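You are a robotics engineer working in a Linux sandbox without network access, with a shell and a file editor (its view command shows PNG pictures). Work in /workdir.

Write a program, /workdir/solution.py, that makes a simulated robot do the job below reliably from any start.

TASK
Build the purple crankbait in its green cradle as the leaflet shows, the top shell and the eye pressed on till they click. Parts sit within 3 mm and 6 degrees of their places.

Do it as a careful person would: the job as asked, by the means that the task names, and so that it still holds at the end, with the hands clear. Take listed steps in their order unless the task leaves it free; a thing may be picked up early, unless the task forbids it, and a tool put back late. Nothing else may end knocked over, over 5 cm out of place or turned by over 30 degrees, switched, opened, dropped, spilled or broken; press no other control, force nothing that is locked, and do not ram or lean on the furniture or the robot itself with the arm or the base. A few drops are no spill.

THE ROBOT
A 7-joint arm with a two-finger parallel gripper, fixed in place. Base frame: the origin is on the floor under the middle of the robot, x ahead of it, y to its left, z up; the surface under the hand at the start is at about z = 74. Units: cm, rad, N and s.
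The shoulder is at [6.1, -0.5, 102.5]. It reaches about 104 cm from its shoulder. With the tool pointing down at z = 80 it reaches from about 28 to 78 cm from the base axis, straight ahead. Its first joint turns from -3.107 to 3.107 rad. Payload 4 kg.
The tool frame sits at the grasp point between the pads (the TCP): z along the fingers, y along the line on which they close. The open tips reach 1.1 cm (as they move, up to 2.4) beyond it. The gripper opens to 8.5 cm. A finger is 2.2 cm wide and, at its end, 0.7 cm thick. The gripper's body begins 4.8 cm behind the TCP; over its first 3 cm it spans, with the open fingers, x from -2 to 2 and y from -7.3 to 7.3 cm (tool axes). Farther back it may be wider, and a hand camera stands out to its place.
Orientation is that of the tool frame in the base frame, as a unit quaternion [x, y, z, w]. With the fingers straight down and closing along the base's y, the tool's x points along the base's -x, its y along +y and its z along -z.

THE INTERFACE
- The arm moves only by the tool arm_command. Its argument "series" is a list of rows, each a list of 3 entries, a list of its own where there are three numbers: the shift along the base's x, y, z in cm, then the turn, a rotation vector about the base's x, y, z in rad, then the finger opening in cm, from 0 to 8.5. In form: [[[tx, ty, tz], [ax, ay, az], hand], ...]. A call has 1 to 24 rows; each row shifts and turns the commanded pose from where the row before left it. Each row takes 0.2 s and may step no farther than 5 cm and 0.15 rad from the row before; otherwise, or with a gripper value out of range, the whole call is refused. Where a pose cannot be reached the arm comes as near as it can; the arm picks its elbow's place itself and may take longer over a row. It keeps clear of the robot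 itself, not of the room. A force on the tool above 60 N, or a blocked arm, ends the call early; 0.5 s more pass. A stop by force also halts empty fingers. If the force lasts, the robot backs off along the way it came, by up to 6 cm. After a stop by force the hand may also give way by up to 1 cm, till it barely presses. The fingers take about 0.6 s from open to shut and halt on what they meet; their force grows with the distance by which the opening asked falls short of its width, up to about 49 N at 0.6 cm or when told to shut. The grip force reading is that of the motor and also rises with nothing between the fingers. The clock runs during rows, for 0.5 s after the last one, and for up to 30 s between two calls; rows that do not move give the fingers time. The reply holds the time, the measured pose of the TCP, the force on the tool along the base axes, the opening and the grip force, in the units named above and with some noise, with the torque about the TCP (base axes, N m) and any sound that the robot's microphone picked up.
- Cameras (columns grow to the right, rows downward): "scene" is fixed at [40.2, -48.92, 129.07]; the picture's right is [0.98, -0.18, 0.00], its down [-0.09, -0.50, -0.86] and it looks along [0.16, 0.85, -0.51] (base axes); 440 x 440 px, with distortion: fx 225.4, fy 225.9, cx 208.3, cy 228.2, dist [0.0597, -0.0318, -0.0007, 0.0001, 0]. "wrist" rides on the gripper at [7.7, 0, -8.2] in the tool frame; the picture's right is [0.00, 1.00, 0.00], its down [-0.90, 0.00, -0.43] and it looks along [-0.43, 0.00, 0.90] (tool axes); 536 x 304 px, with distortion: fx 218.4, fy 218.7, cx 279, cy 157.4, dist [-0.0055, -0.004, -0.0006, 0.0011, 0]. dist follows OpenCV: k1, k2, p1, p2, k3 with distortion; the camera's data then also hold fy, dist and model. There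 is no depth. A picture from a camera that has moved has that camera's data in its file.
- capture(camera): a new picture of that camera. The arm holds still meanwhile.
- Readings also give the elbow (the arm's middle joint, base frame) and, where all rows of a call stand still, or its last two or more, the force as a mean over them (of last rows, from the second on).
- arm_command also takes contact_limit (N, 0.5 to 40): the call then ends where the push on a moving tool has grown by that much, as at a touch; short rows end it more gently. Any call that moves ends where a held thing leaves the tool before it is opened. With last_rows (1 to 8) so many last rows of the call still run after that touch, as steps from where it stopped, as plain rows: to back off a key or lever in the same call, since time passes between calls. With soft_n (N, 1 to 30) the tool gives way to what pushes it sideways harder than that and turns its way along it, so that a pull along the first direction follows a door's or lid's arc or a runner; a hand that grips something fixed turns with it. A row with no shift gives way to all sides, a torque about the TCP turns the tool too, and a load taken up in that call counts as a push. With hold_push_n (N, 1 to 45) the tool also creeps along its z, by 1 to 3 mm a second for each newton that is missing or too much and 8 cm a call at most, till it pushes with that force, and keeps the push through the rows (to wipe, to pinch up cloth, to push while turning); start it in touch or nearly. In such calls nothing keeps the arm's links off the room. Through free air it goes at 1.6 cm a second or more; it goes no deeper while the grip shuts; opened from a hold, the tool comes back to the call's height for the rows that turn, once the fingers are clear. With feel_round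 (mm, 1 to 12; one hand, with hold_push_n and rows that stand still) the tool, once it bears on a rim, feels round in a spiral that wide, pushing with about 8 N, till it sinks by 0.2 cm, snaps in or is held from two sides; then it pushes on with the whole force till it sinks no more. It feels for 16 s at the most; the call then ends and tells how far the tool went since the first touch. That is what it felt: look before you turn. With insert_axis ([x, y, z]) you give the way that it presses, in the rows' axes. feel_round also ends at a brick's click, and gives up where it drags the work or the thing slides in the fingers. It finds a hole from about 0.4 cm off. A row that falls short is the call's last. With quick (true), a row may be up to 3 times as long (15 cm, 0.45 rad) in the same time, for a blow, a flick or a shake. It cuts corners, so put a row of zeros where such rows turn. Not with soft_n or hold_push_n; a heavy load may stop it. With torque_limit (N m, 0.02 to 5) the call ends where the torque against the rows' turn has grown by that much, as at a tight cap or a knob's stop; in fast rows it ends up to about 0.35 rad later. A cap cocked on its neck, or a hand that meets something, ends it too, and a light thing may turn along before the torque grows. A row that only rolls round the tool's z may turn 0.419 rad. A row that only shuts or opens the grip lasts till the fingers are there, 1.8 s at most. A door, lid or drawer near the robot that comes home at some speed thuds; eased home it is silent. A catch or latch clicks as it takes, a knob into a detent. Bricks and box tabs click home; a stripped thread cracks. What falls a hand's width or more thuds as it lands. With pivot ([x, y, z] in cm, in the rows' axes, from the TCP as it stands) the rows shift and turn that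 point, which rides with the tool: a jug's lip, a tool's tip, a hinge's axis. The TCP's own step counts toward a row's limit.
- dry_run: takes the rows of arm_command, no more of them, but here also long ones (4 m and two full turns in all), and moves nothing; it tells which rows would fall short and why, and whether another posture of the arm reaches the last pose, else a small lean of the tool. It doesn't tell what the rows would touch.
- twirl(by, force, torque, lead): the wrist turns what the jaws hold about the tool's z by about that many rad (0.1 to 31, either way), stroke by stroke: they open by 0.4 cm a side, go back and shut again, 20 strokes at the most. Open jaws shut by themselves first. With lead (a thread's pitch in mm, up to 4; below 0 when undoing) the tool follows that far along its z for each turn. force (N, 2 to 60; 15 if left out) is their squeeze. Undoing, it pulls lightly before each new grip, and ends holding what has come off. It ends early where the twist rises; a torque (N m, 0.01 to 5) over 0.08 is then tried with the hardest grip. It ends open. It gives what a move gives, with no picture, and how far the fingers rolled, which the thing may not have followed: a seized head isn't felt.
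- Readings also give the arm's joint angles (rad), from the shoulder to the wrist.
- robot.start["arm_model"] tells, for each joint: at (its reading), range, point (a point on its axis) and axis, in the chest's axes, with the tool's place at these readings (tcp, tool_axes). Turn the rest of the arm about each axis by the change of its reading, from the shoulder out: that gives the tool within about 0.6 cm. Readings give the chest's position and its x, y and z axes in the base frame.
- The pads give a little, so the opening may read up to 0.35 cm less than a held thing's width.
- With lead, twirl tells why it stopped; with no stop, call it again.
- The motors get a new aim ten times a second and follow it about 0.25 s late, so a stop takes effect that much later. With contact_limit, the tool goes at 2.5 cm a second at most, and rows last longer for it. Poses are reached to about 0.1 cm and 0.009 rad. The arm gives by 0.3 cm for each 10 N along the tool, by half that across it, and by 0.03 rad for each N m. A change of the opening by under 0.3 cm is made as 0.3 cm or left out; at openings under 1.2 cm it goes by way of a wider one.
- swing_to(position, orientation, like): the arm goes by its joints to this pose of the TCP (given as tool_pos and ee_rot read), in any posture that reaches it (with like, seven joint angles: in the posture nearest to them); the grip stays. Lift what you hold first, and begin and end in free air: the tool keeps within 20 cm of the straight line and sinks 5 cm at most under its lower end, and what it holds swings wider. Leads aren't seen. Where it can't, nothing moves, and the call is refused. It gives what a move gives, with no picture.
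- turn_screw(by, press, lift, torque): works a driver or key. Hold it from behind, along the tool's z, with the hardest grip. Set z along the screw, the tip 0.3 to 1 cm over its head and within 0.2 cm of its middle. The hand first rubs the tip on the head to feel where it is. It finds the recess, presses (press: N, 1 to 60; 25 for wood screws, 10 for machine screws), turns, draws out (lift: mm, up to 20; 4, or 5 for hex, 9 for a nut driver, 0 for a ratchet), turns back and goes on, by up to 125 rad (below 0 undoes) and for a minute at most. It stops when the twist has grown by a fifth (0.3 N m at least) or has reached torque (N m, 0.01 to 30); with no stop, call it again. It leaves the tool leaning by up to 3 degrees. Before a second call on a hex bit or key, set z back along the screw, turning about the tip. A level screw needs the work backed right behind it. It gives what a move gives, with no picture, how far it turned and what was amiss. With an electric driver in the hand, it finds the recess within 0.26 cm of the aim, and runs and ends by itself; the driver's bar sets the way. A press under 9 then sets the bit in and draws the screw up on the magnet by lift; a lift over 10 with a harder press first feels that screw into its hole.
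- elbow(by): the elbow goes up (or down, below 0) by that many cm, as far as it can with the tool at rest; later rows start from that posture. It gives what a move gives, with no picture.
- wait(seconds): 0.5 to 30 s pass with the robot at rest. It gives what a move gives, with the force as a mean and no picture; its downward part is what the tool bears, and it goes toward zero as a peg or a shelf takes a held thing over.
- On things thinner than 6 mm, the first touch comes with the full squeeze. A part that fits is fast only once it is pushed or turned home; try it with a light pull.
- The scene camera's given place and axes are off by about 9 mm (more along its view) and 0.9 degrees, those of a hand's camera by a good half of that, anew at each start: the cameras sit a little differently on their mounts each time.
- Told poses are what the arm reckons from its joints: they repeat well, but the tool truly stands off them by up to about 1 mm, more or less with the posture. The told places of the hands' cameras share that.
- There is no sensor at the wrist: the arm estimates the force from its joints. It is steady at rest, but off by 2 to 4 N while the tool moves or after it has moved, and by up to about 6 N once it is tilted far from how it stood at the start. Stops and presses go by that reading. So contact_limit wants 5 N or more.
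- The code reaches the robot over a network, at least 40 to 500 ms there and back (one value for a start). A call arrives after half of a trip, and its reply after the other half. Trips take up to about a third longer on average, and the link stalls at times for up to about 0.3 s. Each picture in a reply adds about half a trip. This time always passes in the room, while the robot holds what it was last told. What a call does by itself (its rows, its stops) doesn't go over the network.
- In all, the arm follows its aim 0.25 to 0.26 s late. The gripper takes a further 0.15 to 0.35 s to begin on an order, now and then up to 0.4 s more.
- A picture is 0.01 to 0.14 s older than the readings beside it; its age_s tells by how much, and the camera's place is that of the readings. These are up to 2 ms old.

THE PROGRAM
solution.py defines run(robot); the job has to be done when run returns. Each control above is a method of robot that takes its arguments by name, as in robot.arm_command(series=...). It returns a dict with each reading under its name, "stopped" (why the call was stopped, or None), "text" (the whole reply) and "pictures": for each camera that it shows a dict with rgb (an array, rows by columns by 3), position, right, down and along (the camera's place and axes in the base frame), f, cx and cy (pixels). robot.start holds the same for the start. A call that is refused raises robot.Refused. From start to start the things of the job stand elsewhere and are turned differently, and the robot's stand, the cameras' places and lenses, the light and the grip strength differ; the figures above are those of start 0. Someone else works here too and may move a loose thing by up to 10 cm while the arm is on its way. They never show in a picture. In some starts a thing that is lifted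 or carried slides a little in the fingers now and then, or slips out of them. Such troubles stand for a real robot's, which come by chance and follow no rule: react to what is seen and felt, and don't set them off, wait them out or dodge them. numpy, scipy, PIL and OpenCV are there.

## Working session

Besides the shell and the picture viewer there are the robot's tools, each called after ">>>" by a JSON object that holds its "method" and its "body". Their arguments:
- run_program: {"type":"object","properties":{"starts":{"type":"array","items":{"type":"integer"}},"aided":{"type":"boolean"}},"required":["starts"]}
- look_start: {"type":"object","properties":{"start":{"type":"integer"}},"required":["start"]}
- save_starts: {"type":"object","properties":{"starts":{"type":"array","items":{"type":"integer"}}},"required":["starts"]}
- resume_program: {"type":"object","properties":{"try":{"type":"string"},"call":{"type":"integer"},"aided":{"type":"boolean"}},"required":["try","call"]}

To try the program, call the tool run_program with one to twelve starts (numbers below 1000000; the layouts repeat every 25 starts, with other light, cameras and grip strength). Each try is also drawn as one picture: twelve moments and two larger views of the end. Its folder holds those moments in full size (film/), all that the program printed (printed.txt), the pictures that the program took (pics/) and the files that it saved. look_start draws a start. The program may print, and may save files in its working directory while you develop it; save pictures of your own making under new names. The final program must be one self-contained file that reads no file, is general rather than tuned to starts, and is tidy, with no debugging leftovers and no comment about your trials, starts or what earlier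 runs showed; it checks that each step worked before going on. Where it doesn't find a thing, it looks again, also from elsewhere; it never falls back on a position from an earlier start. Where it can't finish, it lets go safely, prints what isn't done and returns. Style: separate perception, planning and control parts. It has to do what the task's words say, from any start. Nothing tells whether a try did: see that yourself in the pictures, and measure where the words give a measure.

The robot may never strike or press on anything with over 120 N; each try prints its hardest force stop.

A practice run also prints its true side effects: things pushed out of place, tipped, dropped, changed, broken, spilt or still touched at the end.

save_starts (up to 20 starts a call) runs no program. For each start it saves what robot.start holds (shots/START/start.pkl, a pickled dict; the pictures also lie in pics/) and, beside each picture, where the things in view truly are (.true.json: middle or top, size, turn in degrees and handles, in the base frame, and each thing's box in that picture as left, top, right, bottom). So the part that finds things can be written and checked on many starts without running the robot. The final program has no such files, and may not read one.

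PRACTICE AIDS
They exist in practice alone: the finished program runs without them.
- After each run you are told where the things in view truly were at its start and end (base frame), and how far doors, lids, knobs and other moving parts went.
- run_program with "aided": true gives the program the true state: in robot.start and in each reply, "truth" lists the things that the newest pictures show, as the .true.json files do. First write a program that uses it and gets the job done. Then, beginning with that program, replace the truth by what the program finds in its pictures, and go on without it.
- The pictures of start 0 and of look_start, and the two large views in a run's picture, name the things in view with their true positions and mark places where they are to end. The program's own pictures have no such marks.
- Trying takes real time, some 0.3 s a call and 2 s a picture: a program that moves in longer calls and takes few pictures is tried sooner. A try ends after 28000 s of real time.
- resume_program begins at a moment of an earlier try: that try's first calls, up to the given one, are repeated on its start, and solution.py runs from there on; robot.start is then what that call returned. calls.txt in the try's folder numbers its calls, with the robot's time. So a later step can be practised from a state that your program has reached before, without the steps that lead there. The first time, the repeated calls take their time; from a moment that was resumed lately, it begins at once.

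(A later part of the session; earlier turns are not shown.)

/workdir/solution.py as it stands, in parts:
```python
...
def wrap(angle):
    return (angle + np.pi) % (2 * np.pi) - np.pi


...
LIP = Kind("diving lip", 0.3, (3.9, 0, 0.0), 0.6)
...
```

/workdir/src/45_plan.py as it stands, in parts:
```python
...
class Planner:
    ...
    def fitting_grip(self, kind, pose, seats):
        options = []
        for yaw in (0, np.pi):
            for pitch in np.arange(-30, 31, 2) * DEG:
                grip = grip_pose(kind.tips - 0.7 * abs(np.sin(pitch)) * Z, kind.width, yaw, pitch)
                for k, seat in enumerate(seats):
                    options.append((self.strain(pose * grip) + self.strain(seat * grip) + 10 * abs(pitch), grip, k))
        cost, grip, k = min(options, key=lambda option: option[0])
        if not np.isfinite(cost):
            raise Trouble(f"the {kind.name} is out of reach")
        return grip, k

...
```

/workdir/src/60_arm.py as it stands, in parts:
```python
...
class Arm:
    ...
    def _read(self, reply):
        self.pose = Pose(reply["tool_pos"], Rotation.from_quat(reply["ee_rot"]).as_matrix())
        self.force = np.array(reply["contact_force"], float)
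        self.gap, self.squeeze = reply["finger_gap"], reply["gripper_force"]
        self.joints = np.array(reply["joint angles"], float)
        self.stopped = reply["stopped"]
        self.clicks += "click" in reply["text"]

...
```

>>> {"method": "run_program", "body": {"starts": [21], "aided": true}}

```text
start 21: the program ran to its end; ended at 476 s after 360 calls; force stops 0; side effects: none; picture: runs/010_start21/film.png
truly, at the start (base frame, cm): lure cradle middle [55.7, -4.8, 75.2], turned -116.0 degrees; open lure shell middle [58.2, 24.1, 76.7], turned -93.0 degrees; rattle ball middle [47.7, -28.6, 76.5], turned 8.0 degrees; rattle ball middle [48.4, -33.5, 76.5], turned 8.0 degrees; rattle ball middle [49.2, -38.5, 76.5], turned 8.0 degrees; lead ballast middle [59.8, -26.8, 76.7], turned 8.0 degrees; lead ballast middle [60.5, -31.7, 76.7], turned 8.0 degrees; brass swivel middle [53.2, -27.8, 76.5], turned 8.0 degrees; brass swivel middle [53.9, -32.7, 76.5], turned 8.0 degrees; brass swivel middle [54.6, -37.7, 76.5], turned 8.0 degrees; diving lip middle [62.6, -38.0, 77.2], turned 8.0 degrees; top lure shell middle [67.7, 23.6, 76.5], turned -93.0 degrees; crankbait eye middle [51.9, -42.1, 76.3], turned -82.0 degrees; shell board middle [62.7, 23.9, 75.3], turned -93.0 degrees
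truly, at the end (base frame, cm): lure cradle middle [55.7, -4.8, 75.2], turned -116.0 degrees; brass swivel middle [59.7, 2.6, 77.2], turned 65.0 degrees; brass swivel middle [54.4, -2.8, 77.2], turned 155.0 degrees; diving lip middle [51.9, 3.9, 75.1], turned 91.0 degrees; top lure shell middle [55.9, -4.8, 77.9], turned -116.0 degrees; crankbait eye middle [58.8, 0.7, 78.6], turned -10.0 degrees; crankbait leaflet middle [85.3, -13.0, 87.3], turned -94.0 degrees; shell board middle [62.7, 23.9, 75.3], turned -93.0 degrees; fittings board middle [55.7, -33.3, 75.2], turned -82.0 degrees

[250]    fit open shell [ 0.076  0.106  0.    -0.    -0.     0.005] 0.83 6
[250] LOST open shell
[250] TROUBLE base moved
[251] DROPPED diving lip [56.53  4.43 87.21] None
[252]    T diving lip [56.8, 3.9, 84.9] 108.0 0 [82.9, 86.9]
[254]    T diving lip [51.9, 3.9, 75.1] 91.0 107 [73.8, 76.4]
[256]    T diving lip [51.9, 3.9, 75.1] 91.0 107 [73.8, 76.4]
[258]    T diving lip [51.9, 3.9, 75.1] 91.0 107 [73.8, 76.4]
[260]    T diving lip [51.9, 3.9, 75.1] 91.0 107 [73.8, 76.4]
[260] grip top shell True [-2.8    0.     2.293] y180.00 p0.00 r0.00 6.436639999999999
[263]    fit top shell [ 0.143  0.003 -0.064 -0.02  -0.005  0.001] 0.96 257
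[272]    inhand [ 0.062 -0.013  0.018  0.01   0.01  -0.001] 0.9 206
[272]    fit open shell [ 0.061  0.063  0.003 -0.001 -0.    -0.001] 0.98 227
[275]    inhand [-0.001  0.004  0.004  0.001 -0.001  0.   ] 0.91 205
[277]    touch True [ 0.017 -0.067  0.105]
[281]    fit top shell [ 0.036 -0.033  0.067 -0.    -0.006  0.001] 0.95 255
[281]    T open lure shell [55.9, -4.7, 76.7] -116.0 0 [75.8, 77.7]
[281]    T brass swivel [59.7, 2.6, 77.2] 64.0 15 [76.6, 77.7]
[281]    T brass swivel [54.4, -2.8, 77.2] 155.0 15 [76.6, 77.7]
[281]    T diving lip [51.9, 3.9, 75.1] 91.0 107 [73.8, 76.4]
[281]    T top lure shell [55.9, -4.7, 78.0] -117.0 0 [77.3, 78.7]
[281]    T shell board [62.7, 23.9, 75.3] -93.0 0 [74.0, 76.6]
[285]    press touch True [-0.013  0.046  0.052]
[301] CLICK top False
[302]    after touch True [-0.013  0.006 -0.048]
[305]    fit top shell [ 0.016  0.029  0.013  0.002 -0.004  0.007] 0.96 260
[305]    T open lure shell [55.9, -4.7, 76.7] -116.0 0 [75.8, 77.7]
[305]    T brass swivel [59.7, 2.6, 77.2] 65.0 15 [76.6, 77.7]
[305]    T brass swivel [54.4, -2.8, 77.2] 155.0 15 [76.6, 77.7]
[305]    T diving lip [51.9, 3.9, 75.1] 91.0 107 [73.8, 76.3]
[305]    T top lure shell [55.9, -4.7, 77.9] -116.0 0 [77.2, 78.6]
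[305]    T shell board [62.7, 23.9, 75.3] -93.0 0 [74.0, 76.6]
[309]    fit fittings board [-0.015  0.109  0.103  0.001 -0.    -0.003] 0.98 134
[309] eye twist 0.89 1.1 pitch 0
[320]    fit top shell [ 0.122 -0.003 -0.093 -0.    -0.002  0.001] 0.86 160
[328]    touch True [ 0.037 -0.009  0.337]
[332]    fit top shell [ 0.076 -0.028 -0.06  -0.    -0.002  0.001] 0.8 186
[332]    T crankbait eye [58.8, 0.7, 78.7] -10.0 0 [78.2, 79.2]
[336]    press touch True [0.074 0.006 0.294]
[354] CLICK eye False
[355]    after touch True [0.034 0.006 0.184]
[358]    T crankbait eye [58.8, 0.7, 78.6] -10.0 0 [78.0, 79.1]
```

```bash
cd /workdir && sed -n '/^285 /,/^303 /p;/^336 /,/^356 /p' runs/010_start21/log.txt | cut -c1-230; grep '>>' runs/010_start21/log.txt | head -75 | cut -c1-130
```

```text
285 arm_c t395.3 {'contact_limit': 6.0, 'd': [0.0, -0.0, -1.69], 'g': 0.0} p[56.06, -4.09, 81.07] F[-1.6, 1.4, -1.5] gap 0.0/29.6 q3 0.045 q7 1.222 stopped in row 10: the force on the tool changed by as much as was asked; the comm
>>    press touch True [-0.013  0.046  0.052]
286 arm_c t396.1 {'d': [0.0, 0.0, -0.2], 'g': 0.0} p[56.08, -4.1, 81.07] F[-2.1, 1.1, 1.8] gap 0.0/30.0 q3 0.044 q7 1.223 
287 arm_c t397.2 {'d': [0.0, 0.0, -0.2], 'g': 0.0} p[56.1, -4.11, 81.07] F[-1.9, 0.7, 6.2] gap 0.0/30.1 q3 0.045 q7 1.222 
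288 arm_c t398.1 {'d': [0.0, 0.0, -0.2], 'g': 0.0} p[56.11, -4.11, 81.06] F[-3.0, 1.2, 9.1] gap 0.0/30.7 q3 0.044 q7 1.222 
289 arm_c t398.9 {'d': [0.0, 0.0, -0.2], 'g': 0.0} p[56.1, -4.13, 81.07] F[-4.3, 1.2, 12.7] gap 0.0/30.0 q3 0.044 q7 1.223 
290 arm_c t399.8 {'d': [0.0, 0.0, -0.2], 'g': 0.0} p[56.11, -4.13, 81.06] F[-5.5, 1.2, 16.3] gap 0.0/29.8 q3 0.042 q7 1.225 
291 arm_c t400.7 {'d': [0.0, 0.0, -0.2], 'g': 0.0} p[56.11, -4.13, 81.06] F[-5.6, 0.2, 19.5] gap 0.0/29.7 q3 0.042 q7 1.223 
292 arm_c t401.6 {'d': [0.0, 0.0, -0.2], 'g': 0.0} p[56.12, -4.13, 81.05] F[-7.9, 1.2, 23.6] gap 0.0/30.1 q3 0.042 q7 1.227 
293 arm_c t402.5 {'d': [0.0, 0.0, -0.2], 'g': 0.0} p[56.12, -4.12, 81.04] F[-8.0, 0.4, 26.6] gap 0.0/30.1 q3 0.042 q7 1.225 
294 arm_c t403.3 {'d': [0.0, 0.0, -0.2], 'g': 0.0} p[56.08, -4.15, 80.94] F[-11.2, 0.4, 32.5] gap 0.0/29.2 q3 0.04 q7 1.225 heard: snap
295 arm_c t404.2 {'d': [0.0, 0.0, -0.2], 'g': 0.0} p[56.08, -4.15, 80.94] F[-11.4, 0.9, 35.5] gap 0.0/30.1 q3 0.04 q7 1.225 
296 arm_c t405.1 {'d': [0.0, 0.0, -0.2], 'g': 0.0} p[56.08, -4.15, 80.94] F[-12.7, 1.0, 39.1] gap 0.0/30.2 q3 0.04 q7 1.225 
297 arm_c t405.9 {'d': [0.0, 0.0, -0.2], 'g': 0.0} p[56.08, -4.15, 80.94] F[-13.8, 1.0, 42.9] gap 0.0/30.5 q3 0.04 q7 1.225 
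298 arm_c t406.8 {'d': [0.0, 0.0, -0.2], 'g': 0.0} p[56.08, -4.16, 80.94] F[-15.0, 1.1, 46.6] gap 0.0/29.9 q3 0.04 q7 1.225 
299 arm_c t407.6 {'d': [0.0, 0.0, -0.2], 'g': 0.0} p[56.08, -4.16, 80.94] F[-16.1, 1.2, 50.0] gap 0.0/29.3 q3 0.04 q7 1.225 
300 arm_c t408.5 {'d': [0.0, 0.0, -0.2], 'g': 0.0} p[56.08, -4.16, 80.94] F[-17.5, 1.3, 53.8] gap 0.0/29.8 q3 0.038 q7 1.225 
301 arm_c t410.2 {'d': [0.0, -0.0, 3.5], 'g': 0.0} p[56.11, -4.13, 81.54] F[-0.8, 2.2, -1.4] gap 0.0/31.7 q3 0.042 q7 1.213 
>> CLICK top False
302 arm_c t412.5 {'contact_limit': 6.0, 'd': [0.01, -0.05, -1.25], 'g': 0.0} p[56.06, -4.13, 80.97] F[-0.6, 1.0, -0.8] gap 0.0/32.8 q3 0.04 q7 1.213 stopped in row 8: the force on the tool changed by as much as was asked; the comm
>>    after touch True [-0.013  0.006 -0.048]
303 arm_c t413.3 {'d': [0.0, -0.0, 2.0], 'g': 0.0} p[56.03, -4.19, 82.91] F[-1.2, 0.6, -0.3] gap 0.0/32.3 q3 0.038 q7 1.211 
336 arm_c t452.7 {'contact_limit': 6.0, 'd': [-0.0, -0.01, -1.69], 'g': 0.0} p[58.74, 0.66, 81.56] F[0.4, 1.8, 0.2] gap 0.0/29.6 q3 -0.222 q7 0.941 stopped in row 9: the force on the tool changed by as much as was asked; the comma
>>    press touch True [0.074 0.006 0.294]
337 arm_c t453.6 {'d': [0.0, 0.0, -0.2], 'g': 0.0} p[58.72, 0.65, 81.54] F[0.3, 2.5, 1.3] gap 0.0/30.1 q3 -0.222 q7 0.942 
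338 arm_c t454.4 {'d': [0.0, 0.0, -0.2], 'g': 0.0} p[58.76, 0.66, 81.52] F[-1.3, 2.3, 5.2] gap 0.0/29.7 q3 -0.222 q7 0.941 
339 arm_c t455.3 {'d': [0.0, 0.0, -0.2], 'g': 0.0} p[58.73, 0.7, 81.43] F[-2.3, 1.8, 7.8] gap 0.0/29.9 q3 -0.222 q7 0.942 heard: snap
340 arm_c t456.2 {'d': [0.0, 0.0, -0.2], 'g': 0.0} p[58.73, 0.7, 81.42] F[-3.0, 1.4, 10.8] gap 0.0/29.6 q3 -0.222 q7 0.941 
341 arm_c t457.0 {'d': [0.0, 0.0, -0.2], 'g': 0.0} p[58.74, 0.7, 81.42] F[-4.2, 1.4, 14.3] gap 0.0/29.9 q3 -0.222 q7 0.941 
342 arm_c t457.9 {'d': [0.0, 0.0, -0.2], 'g': 0.0} p[58.75, 0.69, 81.41] F[-5.3, 1.3, 17.7] gap 0.0/29.7 q3 -0.222 q7 0.941 
343 arm_c t458.9 {'d': [0.0, 0.0, -0.2], 'g': 0.0} p[58.75, 0.69, 81.4] F[-6.8, 1.2, 21.6] gap 0.0/29.9 q3 -0.222 q7 0.941 
344 arm_c t459.8 {'d': [0.0, 0.0, -0.2], 'g': 0.0} p[58.76, 0.69, 81.4] F[-7.2, 1.2, 23.0] gap 0.0/29.9 q3 -0.222 q7 0.941 
345 arm_c t460.7 {'d': [0.0, 0.0, -0.2], 'g': 0.0} p[58.76, 0.69, 81.39] F[-8.3, 1.1, 26.4] gap 0.0/30.1 q3 -0.222 q7 0.941 
346 arm_c t461.6 {'d': [0.0, 0.0, -0.2], 'g': 0.0} p[58.76, 0.68, 81.38] F[-9.7, 1.1, 30.1] gap 0.0/29.5 q3 -0.222 q7 0.941 
347 arm_c t462.4 {'d': [0.0, 0.0, -0.2], 'g': 0.0} p[58.77, 0.68, 81.38] F[-10.8, 0.9, 33.4] gap 0.0/30.1 q3 -0.222 q7 0.941 
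348 arm_c t463.3 {'d': [0.0, 0.0, -0.2], 'g': 0.0} p[58.77, 0.68, 81.38] F[-12.0, 0.9, 37.0] gap 0.0/29.7 q3 -0.222 q7 0.939 
349 arm_c t464.1 {'d': [0.0, 0.0, -0.2], 'g': 0.0} p[58.78, 0.67, 81.36] F[-13.1, 0.8, 40.2] gap 0.0/30.2 q3 -0.222 q7 0.939 
350 arm_c t465.0 {'d': [0.0, 0.0, -0.2], 'g': 0.0} p[58.78, 0.68, 81.35] F[-13.2, -0.1, 43.5] gap 0.0/30.2 q3 -0.22 q7 0.937 
351 arm_c t465.9 {'d': [0.0, 0.0, -0.2], 'g': 0.0} p[58.79, 0.67, 81.35] F[-15.4, 0.7, 47.3] gap 0.0/29.6 q3 -0.22 q7 0.939 
352 arm_c t466.7 {'d': [0.0, 0.0, -0.2], 'g': 0.0} p[58.78, 0.67, 81.35] F[-15.9, -0.2, 50.6] gap 0.0/30.3 q3 -0.22 q7 0.937 
353 arm_c t467.6 {'d': [0.0, 0.0, -0.2], 'g': 0.0} p[58.79, 0.67, 81.34] F[-17.0, -0.3, 54.0] gap 0.0/29.7 q3 -0.22 q7 0.937 
354 arm_c t469.2 {'d': [0.0, 0.0, 3.9], 'g': 0.0} p[58.66, 0.63, 82.02] F[-1.0, 1.7, -3.1] gap 0.0/32.4 q3 -0.225 q7 0.942 
>> CLICK eye False
355 arm_c t471.1 {'contact_limit': 6.0, 'd': [-0.07, -0.01, -1.49], 'g': 0.0} p[58.7, 0.66, 81.45] F[-0.7, 0.0, 0.7] gap 0.0/30.1 q3 -0.223 q7 0.941 stopped in row 6: the force on the tool changed by as much as was asked; the comm
>>    after touch True [0.034 0.006 0.184]
356 arm_c t471.9 {'d': [0.0, 0.0, 2.0], 'g': 0.0} p[58.56, 0.66, 83.42] F[-0.1, -0.8, -2.1] gap 0.0/32.6 q3 -0.23 q7 0.946 
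>> CAL [-0.3147, -0.2362, -0.2038, -0.0016, 0.0002, -0.0013] [55.615 -4.747 73.98 ] y-116.22 p-0.03 r-0.16 0.9939058171745152
>>    cand fittings board [ 55.692 -33.358  73.878] y-81.54 p0.01 r-0.05 1.0 209
>>    both [ 55.705 -33.376  73.866] y-81.54 p0.03 r-0.15 1.0 416
>>    cand top shell [67.77  23.74  75.457] y-92.96 p0.52 r3.05 0.96 262
>>    both [67.616 23.704 75.727] y-92.92 p0.83 r0.59 0.95 515
>>    cand open shell [58.159 24.138 76.964] y-92.67 p-0.44 r-2.09 1.0 289
>>    both [58.136 24.141 76.917] y-92.67 p-0.45 r-2.18 1.0 578
>> grip open shell True [-2.8    0.     1.443] y180.00 p0.00 r0.00 6.436639999999999
>>    fit open shell [ 0.095 -0.067  0.212  0.039 -0.011 -0.003] 0.99 289
>>    inhand [ 0.01  -0.023  0.045 -0.003  0.     0.008] 0.99 233
>>    fit cradle [-0.01   0.024  0.031 -0.001 -0.001  0.   ] 0.98 110
>>    inhand [ 0.002 -0.    -0.003  0.    -0.    -0.   ] 0.99 233
>>    touch True [ 0.012 -0.01  -0.066]
>>    fit open shell [-0.009 -0.021 -0.084  0.     0.    -0.003] 0.99 289
>>    fit fittings board [-0.002 -0.059  0.058 -0.002  0.     0.001] 0.99 114
>> ballast twist 0.61 1.13 pitch 0
>>    fit open shell [-0.02   0.092  0.024 -0.    -0.001  0.002] 0.94 190
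>>    touch True [0.027 0.07  0.32 ]
>>    fit open shell [ 0.013 -0.025 -0.003 -0.    -0.001 -0.   ] 0.99 208
>>    fit fittings board [-0.024  0.01   0.003  0.001  0.    -0.002] 1.0 133
>> ballast twist 0.67 1.23 pitch 0
>>    fit open shell [-0.054 -0.032 -0.005 -0.    -0.     0.   ] 0.98 245
>>    touch True [-0.038  0.044  0.359]
>>    fit open shell [-0.018  0.027  0.03  -0.     0.     0.003] 0.98 255
>>    fit fittings board [ 0.008 -0.054 -0.032  0.001  0.001  0.003] 0.94 140
>> rattle ball twist 0.75 1.16 pitch 0
>>    fit open shell [ 0.036  0.028 -0.051  0.    -0.    -0.001] 0.94 189
>>    touch True [-0.018  0.015  0.34 ]
>>    fit open shell [ 0.025 -0.025  0.026  0.    -0.    -0.001] 0.97 204
>>    fit fittings board [-0.03   0.053 -0.057  0.001  0.    -0.002] 0.79 140
>> rattle ball twist 0.82 1.19 pitch 0
>>    fit open shell [ 0.009  0.035  0.007  0.    -0.     0.001] 0.99 220
>>    touch True [0.017 0.03  0.411]
>>    fit open shell [-0.053 -0.026  0.013  0.    -0.    -0.001] 0.99 232
>>    fit fittings board [ 0.021 -0.015  0.077  0.001 -0.    -0.003] 0.8 144
>> rattle ball twist 0.87 1.23 pitch 0
>>    fit open shell [-0.006  0.028 -0.006  0.    -0.    -0.001] 0.98 247
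>>    touch True [0.036 0.007 0.372]
>>    fit open shell [-0.004 -0.041  0.     0.     0.     0.001] 0.98 257
>>    fit fittings board [ 0.015  0.031 -0.008  0.     0.001  0.004] 0.98 113
>> swivel twist 0.69 1.08 pitch 0
>>    fit open shell [ 0.013  0.025 -0.001 -0.    -0.001  0.   ] 0.94 108
>>    touch True [0.06  0.059 0.282]
>>    fit open shell [ 0.014 -0.036 -0.045  0.     0.001 -0.004] 0.97 122
>>    fit fittings board [ 0.009  0.004 -0.02   0.     0.    -0.001] 0.82 167
>> swivel twist -2.38 -0.4 pitch 0
>>    fit open shell [-0.073  0.011  0.023  0.001  0.001  0.003] 0.98 289
>>    touch True [ 0.024 -0.029  0.24 ]
>>    fit open shell [-0.045  0.007  0.034  0.001  0.001 -0.003] 0.99 289
>>    fit fittings board [-0.038 -0.041  0.014 -0.001 -0.002 -0.002] 0.99 122
>> swivel twist 0.82 -1.8 pitch 0
>>    fit open shell [-0.093  0.018  0.024  0.     0.001 -0.001] 0.94 107
>>    touch True [-0.029 -0.03   0.189]
>>    fit open shell [ 0.051 -0.001 -0.045  0.    -0.001 -0.001] 0.94 132
>>    fit fittings board [-0.043 -0.089 -0.116 -0.     0.001  0.002] 0.99 98
>> diving lip twist 0.73 1.81 pitch 0
>>    fit open shell [ 0.076  0.106  0.    -0.    -0.     0.005] 0.83 6
>> LOST open shell
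>> TROUBLE base moved
>> DROPPED diving lip [56.53  4.43 87.21] None
>>    T diving lip [56.8, 3.9, 84.9] 108.0 0 [82.9, 86.9]
>>    T diving lip [51.9, 3.9, 75.1] 91.0 107 [73.8, 76.4]
>>    T diving lip [51.9, 3.9, 75.1] 91.0 107 [73.8, 76.4]
>>    T diving lip [51.9, 3.9, 75.1] 91.0 107 [73.8, 76.4]
>>    T diving lip [51.9, 3.9, 75.1] 91.0 107 [73.8, 76.4]
>> grip top shell True [-2.8    0.     2.293] y180.00 p0.00 r0.00 6.436639999999999
>>    fit top shell [ 0.143  0.003 -0.064 -0.02  -0.005  0.001] 0.96 257
>>    inhand [ 0.062 -0.013  0.018  0.01   0.01  -0.001] 0.9 206
>>    fit open shell [ 0.061  0.063  0.003 -0.001 -0.    -0.001] 0.98 227
>>    inhand [-0.001  0.004  0.004  0.001 -0.001  0.   ] 0.91 205
>>    touch True [ 0.017 -0.067  0.105]
>>    fit top shell [ 0.036 -0.033  0.067 -0.    -0.006  0.001] 0.95 255
>>    T open lure shell [55.9, -4.7, 76.7] -116.0 0 [75.8, 77.7]
>>    T brass swivel [59.7, 2.6, 77.2] 64.0 15 [76.6, 77.7]
>>    T brass swivel [54.4, -2.8, 77.2] 155.0 15 [76.6, 77.7]
```

```bash
cd /workdir && cat > dev/ed.py <<'EOF'
def sub(path, old, new):
    s=open('/workdir/'+path).read(); assert s.count(old)==1,(path,old,s.count(old)); open('/workdir/'+path,'w').write(s.replace(old,new))
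EOF
python - <<'EOF'
exec(open('/workdir/dev/ed.py').read())
sub('src/60_arm.py','''"click" in reply["text"]''','''any(line.startswith("heard") and ("snap" in line or "click" in line)
                           for line in reply["text"].splitlines())''')
sub('src/45_plan.py','for yaw in (0, np.pi):\n            for pitch','for yaw in ((np.pi,) if kind is LIP else (0, np.pi)):\n            for pitch')
EOF
cat > dev/mk.sh <<'EOF'
#!/bin/bash
cd /workdir; cat src/*.py $1 dev/wrap.py > solution.py; [ -z "$2" ] && echo "QUIET=True" >> solution.py; python -c "import ast;ast.parse(open('solution.py').read())"
EOF
chmod +x dev/mk.sh; dev/mk.sh dev/x8.py
```

```text
(no output)
```

>>> {"method": "run_program", "body": {"starts": [0,1,2,3,4,5,6,7,8,9,10,11], "aided": true}}

```text
start 0: the program ran to its end; ended at 472 s after 308 calls; force stops 0; side effects: none; picture: runs/011_start0/film.png
truly, at the start (base frame, cm): lure cradle middle [65.6, 19.2, 75.2], turned -175.0 degrees; open lure shell middle [66.6, 52.0, 76.7], turned 83.0 degrees; rattle ball middle [60.6, -2.6, 76.5], turned -4.0 degrees; rattle ball middle [60.3, -7.6, 76.5], turned -4.0 degrees; rattle ball middle [59.9, -12.6, 76.5], turned -4.0 degrees; lead ballast middle [72.8, -3.4, 76.7], turned -4.0 degrees; lead ballast middle [72.4, -8.4, 76.7], turned -4.0 degrees; brass swivel middle [66.1, -2.9, 76.5], turned -4.0 degrees; brass swivel middle [65.8, -7.9, 76.5], turned -4.0 degrees; brass swivel middle [65.5, -12.9, 76.5], turned -4.0 degrees; diving lip middle [73.2, -14.9, 77.2], turned -4.0 degrees; top lure shell middle [74.8, 57.0, 75.9], turned 97.0 degrees; crankbait eye middle [61.9, -16.7, 76.3], turned -94.0 degrees
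truly, at the end (base frame, cm): lure cradle middle [65.6, 19.2, 75.2], turned -175.0 degrees; open lure shell middle [65.7, 19.2, 76.7], turned -175.0 degrees; lead ballast middle [69.1, 20.9, 77.2], turned 5.0 degrees; lead ballast middle [64.2, 20.2, 77.2], turned 5.0 degrees; brass swivel middle [66.7, 21.6, 77.2], turned 94.0 degrees; brass swivel middle [57.6, 18.7, 77.2], turned -176.0 degrees; diving lip middle [73.4, 22.9, 77.2], turned 49.0 degrees; top lure shell middle [46.2, 33.2, 74.7], turned 40.0 degrees; crankbait eye middle [61.9, -16.6, 76.3], turned -94.0 degrees; shell board middle [73.2, 46.8, 75.3], turned -86.0 degrees
Traceback (most recent call last):
  File "solution.py", line 1118, in run
    try: _run(spy)
         ~~~~^^^^^
  File "solution.py", line 1079, in run
    def run(robot): Job(robot).build()
                    ~~~~~~~~~~~~~~~~^^
  File "solution.py", line 1072, in build
    try: s.top_shell(); break
         ~~~~~~~~~~~^^
  File "solution.py", line 1054, in top_shell
    arm=s.arm; H=s.take_shell(TOP_SHELL,0.25,s.at[OPEN_SHELL],None)
                 ~~~~~~~~~~~~^^^^^^^^^^^^^^^^^^^^^^^^^^^^^^^^^^^^^^
  File "solution.py", line 995, in take_shell
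    s.go(s.view_pose(s.at[thing]*G,2,4),op)
    ~~~~^^^^^^^^^^^^^^^^^^^^^^^^^^^^^^^^^^^
  File "solution.py", line 973, in go
    s.arm.rise(s.arm.SAFE_Z); s.arm.swing(s.arm.within_reach(t.shifted(Z*(s.arm.SAFE_Z-t.p[2])))); s.arm.opening=opening; s.arm.move(t)
    ~~~~~~~~~~^^^^^^^^^^^^^^
  File "solution.py", line 836, in rise
    self.move(self.within_reach(self.aim.shifted(Z * (z - self.aim.p[2]))))
    ~~~~~~~~~^^^^^^^^^^^^^^^^^^^^^^^^^^^^^^^^^^^^^^^^^^^^^^^^^^^^^^^^^^^^^^
  File "solution.py", line 831, in move
    self._through_air(self.line(target, step))
    ~~~~~~~~~~~~~~~~~^^^^^^^^^^^^^^^^^^^^^^^^^
  File "solution.py", line 826, in _through_air
    raise Trouble("the arm fell short of a pose")
<run_path>.Trouble: the arm fell short of a pose

start 1: the program ran to its end; ended at 500 s after 350 calls; force stops 0; side effects: none; picture: runs/011_start1/film.png
truly, at the start (base frame, cm): lure cradle middle [53.8, -5.3, 75.2], turned -73.0 degrees; open lure shell middle [54.2, 26.3, 76.7], turned -110.0 degrees; rattle ball middle [51.2, -29.6, 76.5], turned 8.0 degrees; rattle ball middle [52.0, -34.6, 76.5], turned 8.0 degrees; rattle ball middle [52.7, -39.5, 76.5], turned 8.0 degrees; lead ballast middle [63.3, -27.8, 76.7], turned 8.0 degrees; lead ballast middle [64.0, -32.8, 76.7], turned 8.0 degrees; brass swivel middle [56.7, -28.8, 76.5], turned 8.0 degrees; brass swivel middle [57.4, -33.8, 76.5], turned 8.0 degrees; brass swivel middle [58.1, -38.7, 76.5], turned 8.0 degrees; diving lip middle [66.2, -39.1, 77.2], turned 8.0 degrees; top lure shell middle [62.6, 27.5, 76.4], turned 67.0 degrees; crankbait eye middle [55.4, -43.1, 76.3], turned -82.0 degrees
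truly, at the end (base frame, cm): lure cradle middle [53.8, -5.3, 75.2], turned -73.0 degrees; open lure shell middle [54.0, -5.2, 76.7], turned -73.0 degrees; brass swivel middle [51.7, 2.7, 77.2], turned 108.0 degrees; brass swivel middle [51.6, -4.9, 77.2], turned -163.0 degrees; diving lip middle [48.8, 1.5, 77.2], turned 152.0 degrees; top lure shell middle [54.0, -5.2, 77.9], turned -73.0 degrees; crankbait eye middle [52.4, 0.8, 78.6], turned -163.0 degrees; shell board middle [57.1, 23.4, 75.3], turned -110.0 degrees; crankbait leaflet middle [85.5, -16.9, 87.3], turned -86.0 degrees; fittings board middle [59.2, -34.4, 75.2], turned -82.0 degrees

start 2: the program ran to its end; ended at 497 s after 361 calls; force stops 0; side effects: none; picture: runs/011_start2/film.png
truly, at the start (base frame, cm): lure cradle middle [47.4, -50.1, 75.2], turned -154.0 degrees; open lure shell middle [61.0, -21.3, 76.7], turned -166.0 degrees; rattle ball middle [24.9, -56.2, 76.5], turned -51.0 degrees; rattle ball middle [21.0, -59.4, 76.5], turned -51.0 degrees; rattle ball middle [17.1, -62.5, 76.5], turned -51.0 degrees; lead ballast middle [32.5, -65.8, 76.7], turned -51.0 degrees; lead ballast middle [28.6, -68.9, 76.7], turned -51.0 degrees; brass swivel middle [28.4, -60.6, 76.5], turned -51.0 degrees; brass swivel middle [24.5, -63.7, 76.5], turned -51.0 degrees; brass swivel middle [20.6, -66.8, 76.5], turned -51.0 degrees; diving lip middle [24.3, -73.9, 77.2], turned -51.0 degrees; top lure shell middle [65.7, -30.8, 76.5], turned -144.0 degrees; crankbait eye middle [15.4, -66.7, 76.3], turned -141.0 degrees; fittings board middle [24.7, -65.6, 75.2], turned -141.0 degrees
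truly, at the end (base frame, cm): lure cradle middle [47.4, -50.1, 75.2], turned -154.0 degrees; open lure shell middle [47.7, -50.2, 76.7], turned -153.0 degrees; brass swivel middle [55.1, -46.7, 77.2], turned 26.0 degrees; brass swivel middle [47.7, -47.7, 77.2], turned 116.0 degrees; diving lip middle [53.5, -43.9, 77.2], turned 71.0 degrees; top lure shell middle [47.6, -50.2, 78.0], turned -153.0 degrees; crankbait eye middle [53.3, -47.6, 78.7], turned -63.0 degrees; crankbait leaflet middle [64.1, -65.0, 87.3], turned -133.0 degrees; shell board middle [62.7, -26.7, 75.3], turned -144.0 degrees; fittings board middle [24.7, -65.6, 75.2], turned -141.0 degrees

start 3: the program ran to its end; ended at 445 s after 356 calls; force stops 0; side effects: none; picture: runs/011_start3/film.png
truly, at the start (base frame, cm): lure cradle middle [41.1, -48.3, 75.2], turned -61.0 degrees; open lure shell middle [50.5, -23.5, 76.5], turned 72.0 degrees; rattle ball middle [22.2, -56.0, 76.5], turned -48.0 degrees; rattle ball middle [18.5, -59.4, 76.5], turned -48.0 degrees; rattle ball middle [14.8, -62.7, 76.5], turned -48.0 degrees; lead ballast middle [30.4, -65.1, 76.7], turned -48.0 degrees; lead ballast middle [26.6, -68.5, 76.7], turned -48.0 degrees; brass swivel middle [25.9, -60.2, 76.5], turned -48.0 degrees; brass swivel middle [22.2, -63.5, 76.5], turned -48.0 degrees; brass swivel middle [18.5, -66.8, 76.5], turned -48.0 degrees; diving lip middle [22.6, -73.7, 77.2], turned -48.0 degrees; top lure shell middle [64.3, -25.0, 76.5], turned -101.0 degrees; crankbait eye middle [13.3, -67.0, 76.3], turned -138.0 degrees; fittings board middle [22.5, -65.4, 75.2], turned -138.0 degrees
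truly, at the end (base frame, cm): lure cradle middle [41.1, -48.3, 75.2], turned -61.0 degrees; open lure shell middle [41.2, -48.4, 76.7], turned -62.0 degrees; brass swivel middle [37.5, -41.1, 77.2], turned 118.0 degrees; brass swivel middle [38.7, -48.5, 77.2], turned -152.0 degrees; diving lip middle [34.9, -42.8, 77.2], turned 164.0 degrees; top lure shell middle [41.4, -48.3, 78.4], turned -60.0 degrees; crankbait eye middle [38.5, -42.7, 78.7], turned -126.0 degrees; shell board middle [59.4, -24.1, 75.3], turned -101.0 degrees; fittings board middle [22.6, -65.4, 75.2], turned -138.0 degrees; crankbait leaflet middle [63.4, -62.8, 87.3], turned -134.0 degrees

start 4: the program ran to its end; ended at 593 s after 420 calls; force stops 0; side effects: none; picture: runs/011_start4/film.png
truly, at the start (base frame, cm): lure cradle middle [65.8, 25.9, 75.2], turned 11.0 degrees; open lure shell middle [55.2, 67.5, 76.3], turned 126.0 degrees; rattle ball middle [60.1, 6.7, 76.5], turned -14.0 degrees; rattle ball middle [58.9, 1.8, 76.5], turned -14.0 degrees; rattle ball middle [57.6, -3.0, 76.5], turned -14.0 degrees; lead ballast middle [71.9, 3.7, 76.7], turned -14.0 degrees; lead ballast middle [70.7, -1.2, 76.7], turned -14.0 degrees; brass swivel middle [65.5, 5.3, 76.5], turned -14.0 degrees; brass swivel middle [64.2, 0.5, 76.5], turned -14.0 degrees; brass swivel middle [63.0, -4.4, 76.5], turned -14.0 degrees; diving lip middle [70.3, -7.8, 77.2], turned -14.0 degrees; top lure shell middle [66.7, 54.8, 76.5], turned -112.0 degrees; crankbait eye middle [58.8, -7.4, 76.3], turned -104.0 degrees; fittings board middle [65.6, -0.9, 75.2], turned -104.0 degrees
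truly, at the end (base frame, cm): lure cradle middle [65.8, 25.9, 75.2], turned 11.0 degrees; open lure shell middle [66.0, 25.9, 76.7], turned 11.0 degrees; brass swivel middle [61.5, 11.5, 74.4], turned 168.0 degrees; brass swivel middle [65.3, 23.5, 77.2], turned -79.0 degrees; diving lip middle [58.8, 21.6, 77.2], turned -124.0 degrees; top lure shell middle [66.0, 25.9, 77.9], turned 11.0 degrees; crankbait eye middle [59.9, 25.0, 78.6], turned -79.0 degrees; fittings board middle [65.6, -0.9, 75.2], turned -104.0 degrees; crankbait leaflet middle [91.7, 32.9, 87.3], turned -90.0 degrees; shell board middle [62.1, 56.6, 75.3], turned -112.0 degrees

start 5: the program ran to its end; ended at 513 s after 401 calls; force stops 0; side effects: none; picture: runs/011_start5/film.png
truly, at the start (base frame, cm): lure cradle middle [42.4, -49.1, 75.2], turned -31.0 degrees; open lure shell middle [78.3, -30.1, 76.7], turned -144.0 degrees; rattle ball middle [17.1, -65.6, 76.5], turned -29.0 degrees; lead ballast middle [32.6, -62.7, 76.7], turned -29.0 degrees; lead ballast middle [30.2, -67.1, 76.7], turned -29.0 degrees; brass swivel middle [26.7, -59.5, 76.5], turned -29.0 degrees; brass swivel middle [24.3, -63.9, 76.5], turned -29.0 degrees; brass swivel middle [21.9, -68.2, 76.5], turned -29.0 degrees; diving lip middle [28.1, -73.3, 77.2], turned -29.0 degrees; top lure shell middle [81.9, -37.6, 76.5], turned -149.0 degrees; crankbait eye middle [17.1, -70.1, 76.3], turned -119.0 degrees; shell board middle [81.0, -33.8, 75.3], turned -144.0 degrees
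truly, at the end (base frame, cm): lure cradle middle [42.4, -49.1, 75.2], turned -31.0 degrees; open lure shell middle [42.5, -49.3, 76.7], turned -31.0 degrees; brass swivel middle [35.5, -45.0, 77.2], turned 149.0 degrees; brass swivel middle [40.4, -50.7, 77.2], turned -121.0 degrees; diving lip middle [34.3, -47.7, 77.2], turned -166.0 degrees; top lure shell middle [42.5, -49.3, 77.9], turned -31.0 degrees; crankbait eye middle [37.3, -45.9, 78.6], turned -122.0 degrees; fittings board middle [25.3, -65.5, 75.2], turned -119.0 degrees; crankbait leaflet middle [63.7, -67.6, 87.3], turned -133.0 degrees

start 6: the program ran to its end; ended at 495 s after 410 calls; force stops 0; side effects: none; picture: runs/011_start6/film.png
truly, at the start (base frame, cm): lure cradle middle [35.8, 58.8, 75.2], turned -122.0 degrees; open lure shell middle [6.9, 75.6, 76.2], turned -52.0 degrees; rattle ball middle [48.8, 38.8, 76.5], turned 32.0 degrees; rattle ball middle [51.5, 34.5, 76.5], turned 32.0 degrees; rattle ball middle [54.2, 30.3, 76.5], turned 32.0 degrees; lead ballast middle [59.1, 45.3, 76.7], turned 32.0 degrees; lead ballast middle [61.8, 41.1, 76.7], turned 32.0 degrees; brass swivel middle [53.5, 41.7, 76.5], turned 32.0 degrees; brass swivel middle [56.1, 37.5, 76.5], turned 32.0 degrees; brass swivel middle [58.8, 33.3, 76.5], turned 32.0 degrees; diving lip middle [66.3, 36.2, 77.2], turned 32.0 degrees; top lure shell middle [20.9, 78.4, 76.5], turned -34.0 degrees; crankbait eye middle [58.2, 28.1, 76.3], turned -58.0 degrees; fittings board middle [58.1, 37.5, 75.2], turned -58.0 degrees
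truly, at the end (base frame, cm): lure cradle middle [35.8, 58.8, 75.2], turned -122.0 degrees; open lure shell middle [35.8, 58.8, 76.7], turned -121.0 degrees; lead ballast middle [50.3, 52.7, 74.6], turned 34.0 degrees; brass swivel middle [40.2, 65.8, 77.2], turned 58.0 degrees; brass swivel middle [34.5, 60.9, 77.2], turned 149.0 degrees; diving lip middle [37.5, 67.2, 77.2], turned 102.0 degrees; top lure shell middle [35.8, 58.8, 77.9], turned -121.0 degrees; crankbait eye middle [39.2, 64.1, 78.6], turned -29.0 degrees; crankbait leaflet middle [48.3, 84.3, 87.3], turned -45.0 degrees; shell board middle [18.1, 74.3, 75.3], turned -34.0 degrees; fittings board middle [58.1, 37.5, 75.2], turned -58.0 degrees

start 7: the program ran to its end; ended at 683 s after 473 calls; force stops 1, the hardest at 60 N; side effects: none; picture: runs/011_start7/film.png
truly, at the start (base frame, cm): lure cradle middle [67.4, 9.0, 75.2], turned -175.0 degrees; open lure shell middle [64.1, 38.8, 76.6], turned 146.0 degrees; rattle ball middle [62.5, -6.2, 76.5], turned -4.0 degrees; rattle ball middle [62.1, -11.1, 76.5], turned -4.0 degrees; rattle ball middle [61.7, -16.1, 76.5], turned -4.0 degrees; lead ballast middle [74.7, -7.1, 76.7], turned -4.0 degrees; lead ballast middle [74.3, -12.1, 76.7], turned -4.0 degrees; brass swivel middle [68.0, -6.6, 76.5], turned -4.0 degrees; brass swivel middle [67.6, -11.6, 76.5], turned -4.0 degrees; brass swivel middle [67.2, -16.5, 76.5], turned -4.0 degrees; diving lip middle [75.0, -18.6, 77.2], turned -4.0 degrees; top lure shell middle [74.7, 47.3, 76.5], turned -58.0 degrees; crankbait eye middle [63.6, -20.3, 76.3], turned -94.0 degrees; fittings board middle [69.2, -12.7, 75.2], turned -94.0 degrees
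truly, at the end (base frame, cm): lure cradle middle [67.4, 9.0, 75.2], turned -175.0 degrees; open lure shell middle [67.6, 9.0, 76.7], turned -174.0 degrees; brass swivel middle [75.8, 9.6, 77.2], turned 6.0 degrees; brass swivel middle [68.4, 11.3, 77.2], turned 96.0 degrees; diving lip middle [75.3, 12.9, 77.2], turned 52.0 degrees; top lure shell middle [67.6, 9.0, 78.0], turned -174.0 degrees; crankbait eye middle [73.8, 9.5, 78.7], turned -87.0 degrees; crankbait leaflet middle [96.6, 17.8, 87.3], turned -90.0 degrees; fittings board middle [69.2, -12.6, 75.2], turned -94.0 degrees; shell board middle [71.2, 45.7, 75.3], turned -63.0 degrees

start 8: the program ran to its end; ended at 513 s after 345 calls; force stops 0; side effects: none; picture: runs/011_start8/film.png
truly, at the start (base frame, cm): lure cradle middle [56.4, -7.1, 75.2], turned 160.0 degrees; open lure shell middle [51.3, 19.6, 76.1], turned 178.0 degrees; rattle ball middle [45.2, -37.1, 76.5], turned 28.0 degrees; rattle ball middle [47.6, -41.5, 76.5], turned 28.0 degrees; rattle ball middle [49.9, -45.9, 76.5], turned 28.0 degrees; lead ballast middle [55.9, -31.3, 76.7], turned 28.0 degrees; lead ballast middle [58.3, -35.7, 76.7], turned 28.0 degrees; brass swivel middle [50.1, -34.5, 76.5], turned 28.0 degrees; brass swivel middle [52.4, -38.9, 76.5], turned 28.0 degrees; brass swivel middle [54.8, -43.3, 76.5], turned 28.0 degrees; diving lip middle [62.4, -40.9, 77.2], turned 28.0 degrees; top lure shell middle [65.1, 17.9, 76.5], turned -97.0 degrees; crankbait eye middle [53.7, -48.4, 76.3], turned -62.0 degrees; fittings board middle [54.4, -39.0, 75.2], turned -62.0 degrees; crankbait leaflet middle [84.1, -4.1, 87.3], turned -91.0 degrees
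truly, at the end (base frame, cm): lure cradle middle [56.4, -7.1, 75.2], turned 160.0 degrees; open lure shell middle [56.6, -7.1, 76.7], turned 160.0 degrees; brass swivel middle [64.3, -10.1, 77.2], turned -21.0 degrees; brass swivel middle [58.4, -5.4, 77.2], turned 70.0 degrees; diving lip middle [65.0, -7.2, 77.2], turned 24.0 degrees; top lure shell middle [56.6, -7.1, 77.9], turned 159.0 degrees; crankbait eye middle [62.3, -9.5, 78.6], turned -110.0 degrees; crankbait leaflet middle [84.1, -4.1, 87.3], turned -91.0 degrees; shell board middle [60.1, 18.5, 75.3], turned -97.0 degrees; fittings board middle [54.4, -39.0, 75.2], turned -62.0 degrees

start 9: the program ran to its end; ended at 429 s after 331 calls; force stops 0; side effects: none; picture: runs/011_start9/film.png
truly, at the start (base frame, cm): lure cradle middle [64.7, -1.9, 75.2], turned 82.0 degrees; open lure shell middle [48.0, 18.2, 76.1], turned 163.0 degrees; rattle ball middle [52.2, -23.2, 76.5], turned -15.0 degrees; rattle ball middle [50.9, -28.0, 76.5], turned -15.0 degrees; rattle ball middle [49.6, -32.9, 76.5], turned -15.0 degrees; lead ballast middle [64.0, -26.4, 76.7], turned -15.0 degrees; lead ballast middle [62.7, -31.2, 76.7], turned -15.0 degrees; brass swivel middle [57.6, -24.6, 76.5], turned -15.0 degrees; brass swivel middle [56.3, -29.5, 76.5], turned -15.0 degrees; brass swivel middle [55.0, -34.3, 76.5], turned -15.0 degrees; diving lip middle [62.2, -37.8, 77.2], turned -15.0 degrees; top lure shell middle [62.5, 24.6, 76.5], turned 92.0 degrees; shell board middle [56.1, 25.9, 75.3], turned -91.0 degrees
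truly, at the end (base frame, cm): lure cradle middle [64.7, -1.9, 75.2], turned 82.0 degrees; open lure shell middle [64.7, -1.8, 76.7], turned 82.0 degrees; diving lip middle [66.5, -10.0, 77.2], turned -53.0 degrees; top lure shell middle [64.9, 26.0, 76.5], turned 99.0 degrees; shell board middle [57.5, 25.9, 75.3], turned -88.0 degrees; crankbait leaflet middle [85.1, -0.5, 87.3], turned -92.0 degrees
Traceback (most recent call last):
  File "solution.py", line 1118, in run
    try: _run(spy)
         ~~~~^^^^^
  File "solution.py", line 1079, in run
    def run(robot): Job(robot).build()
                    ~~~~~~~~~~~~~~~~^^
  File "solution.py", line 1072, in build
    try: s.top_shell(); break
         ~~~~~~~~~~~^^
  File "solution.py", line 1054, in top_shell
    arm=s.arm; H=s.take_shell(TOP_SHELL,0.25,s.at[OPEN_SHELL],None)
                 ~~~~~~~~~~~~^^^^^^^^^^^^^^^^^^^^^^^^^^^^^^^^^^^^^^
  File "solution.py", line 1012, in take_shell
    raise Trouble('no shell')
<run_path>.Trouble: no shell

start 10: the program ran to its end; ended at 488 s after 348 calls; force stops 0; side effects: none; picture: runs/011_start10/film.png
truly, at the start (base frame, cm): lure cradle middle [58.7, 9.2, 75.2], turned 28.0 degrees; open lure shell middle [51.6, 44.7, 76.4], turned -25.0 degrees; rattle ball middle [54.0, -10.6, 76.5], turned -4.0 degrees; rattle ball middle [53.7, -15.6, 76.5], turned -4.0 degrees; rattle ball middle [53.3, -20.6, 76.5], turned -4.0 degrees; lead ballast middle [66.2, -11.5, 76.7], turned -4.0 degrees; lead ballast middle [65.8, -16.5, 76.7], turned -4.0 degrees; brass swivel middle [59.2, -16.0, 76.5], turned -4.0 degrees; brass swivel middle [58.8, -21.0, 76.5], turned -4.0 degrees; diving lip middle [66.6, -23.0, 77.2], turned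 -4.0 degrees; top lure shell middle [62.0, 31.5, 76.3], turned -155.0 degrees; crankbait eye middle [55.2, -24.7, 76.3], turned -94.0 degrees; fittings board middle [60.8, -17.1, 75.2], turned -94.0 degrees
truly, at the end (base frame, cm): lure cradle middle [58.7, 9.2, 75.2], turned 28.0 degrees; open lure shell middle [58.9, 9.2, 76.7], turned 28.0 degrees; brass swivel middle [51.6, 5.5, 77.2], turned -153.0 degrees; brass swivel middle [59.0, 6.6, 77.2], turned -62.0 degrees; diving lip middle [53.3, 2.9, 77.2], turned -107.0 degrees; top lure shell middle [58.9, 9.2, 77.9], turned 28.0 degrees; crankbait eye middle [53.3, 6.5, 78.6], turned -62.0 degrees; fittings board middle [60.8, -17.1, 75.2], turned -94.0 degrees; crankbait leaflet middle [85.2, 5.9, 87.3], turned -91.0 degrees; shell board middle [60.9, 37.2, 75.3], turned -89.0 degrees

start 11: the program ran to its end; ended at 535 s after 363 calls; force stops 0; side effects: none; picture: runs/011_start11/film.png
truly, at the start (base frame, cm): lure cradle middle [40.5, -45.5, 75.2], turned 105.0 degrees; open lure shell middle [55.5, -20.4, 76.6], turned 71.0 degrees; rattle ball middle [18.7, -57.3, 76.5], turned -45.0 degrees; rattle ball middle [15.2, -60.8, 76.5], turned -45.0 degrees; lead ballast middle [27.4, -65.8, 76.7], turned -45.0 degrees; lead ballast middle [23.9, -69.4, 76.7], turned -45.0 degrees; brass swivel middle [22.6, -61.1, 76.5], turned -45.0 degrees; diving lip middle [20.2, -74.9, 77.2], turned -45.0 degrees; top lure shell middle [63.7, -31.6, 76.5], turned -126.0 degrees
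truly, at the end (base frame, cm): lure cradle middle [40.5, -45.5, 75.2], turned 105.0 degrees; brass swivel middle [42.8, -53.5, 77.2], turned -75.0 degrees; brass swivel middle [43.2, -45.9, 77.2], turned 15.0 degrees; diving lip middle [45.6, -52.4, 77.2], turned -30.0 degrees; top lure shell middle [40.7, -45.5, 77.9], turned 105.0 degrees; crankbait eye middle [42.2, -51.6, 78.6], turned -164.0 degrees; crankbait leaflet middle [60.5, -65.3, 87.3], turned -135.0 degrees; shell board middle [59.6, -28.6, 75.3], turned -126.0 degrees; fittings board middle [19.6, -66.6, 75.2], turned -134.0 degrees
```

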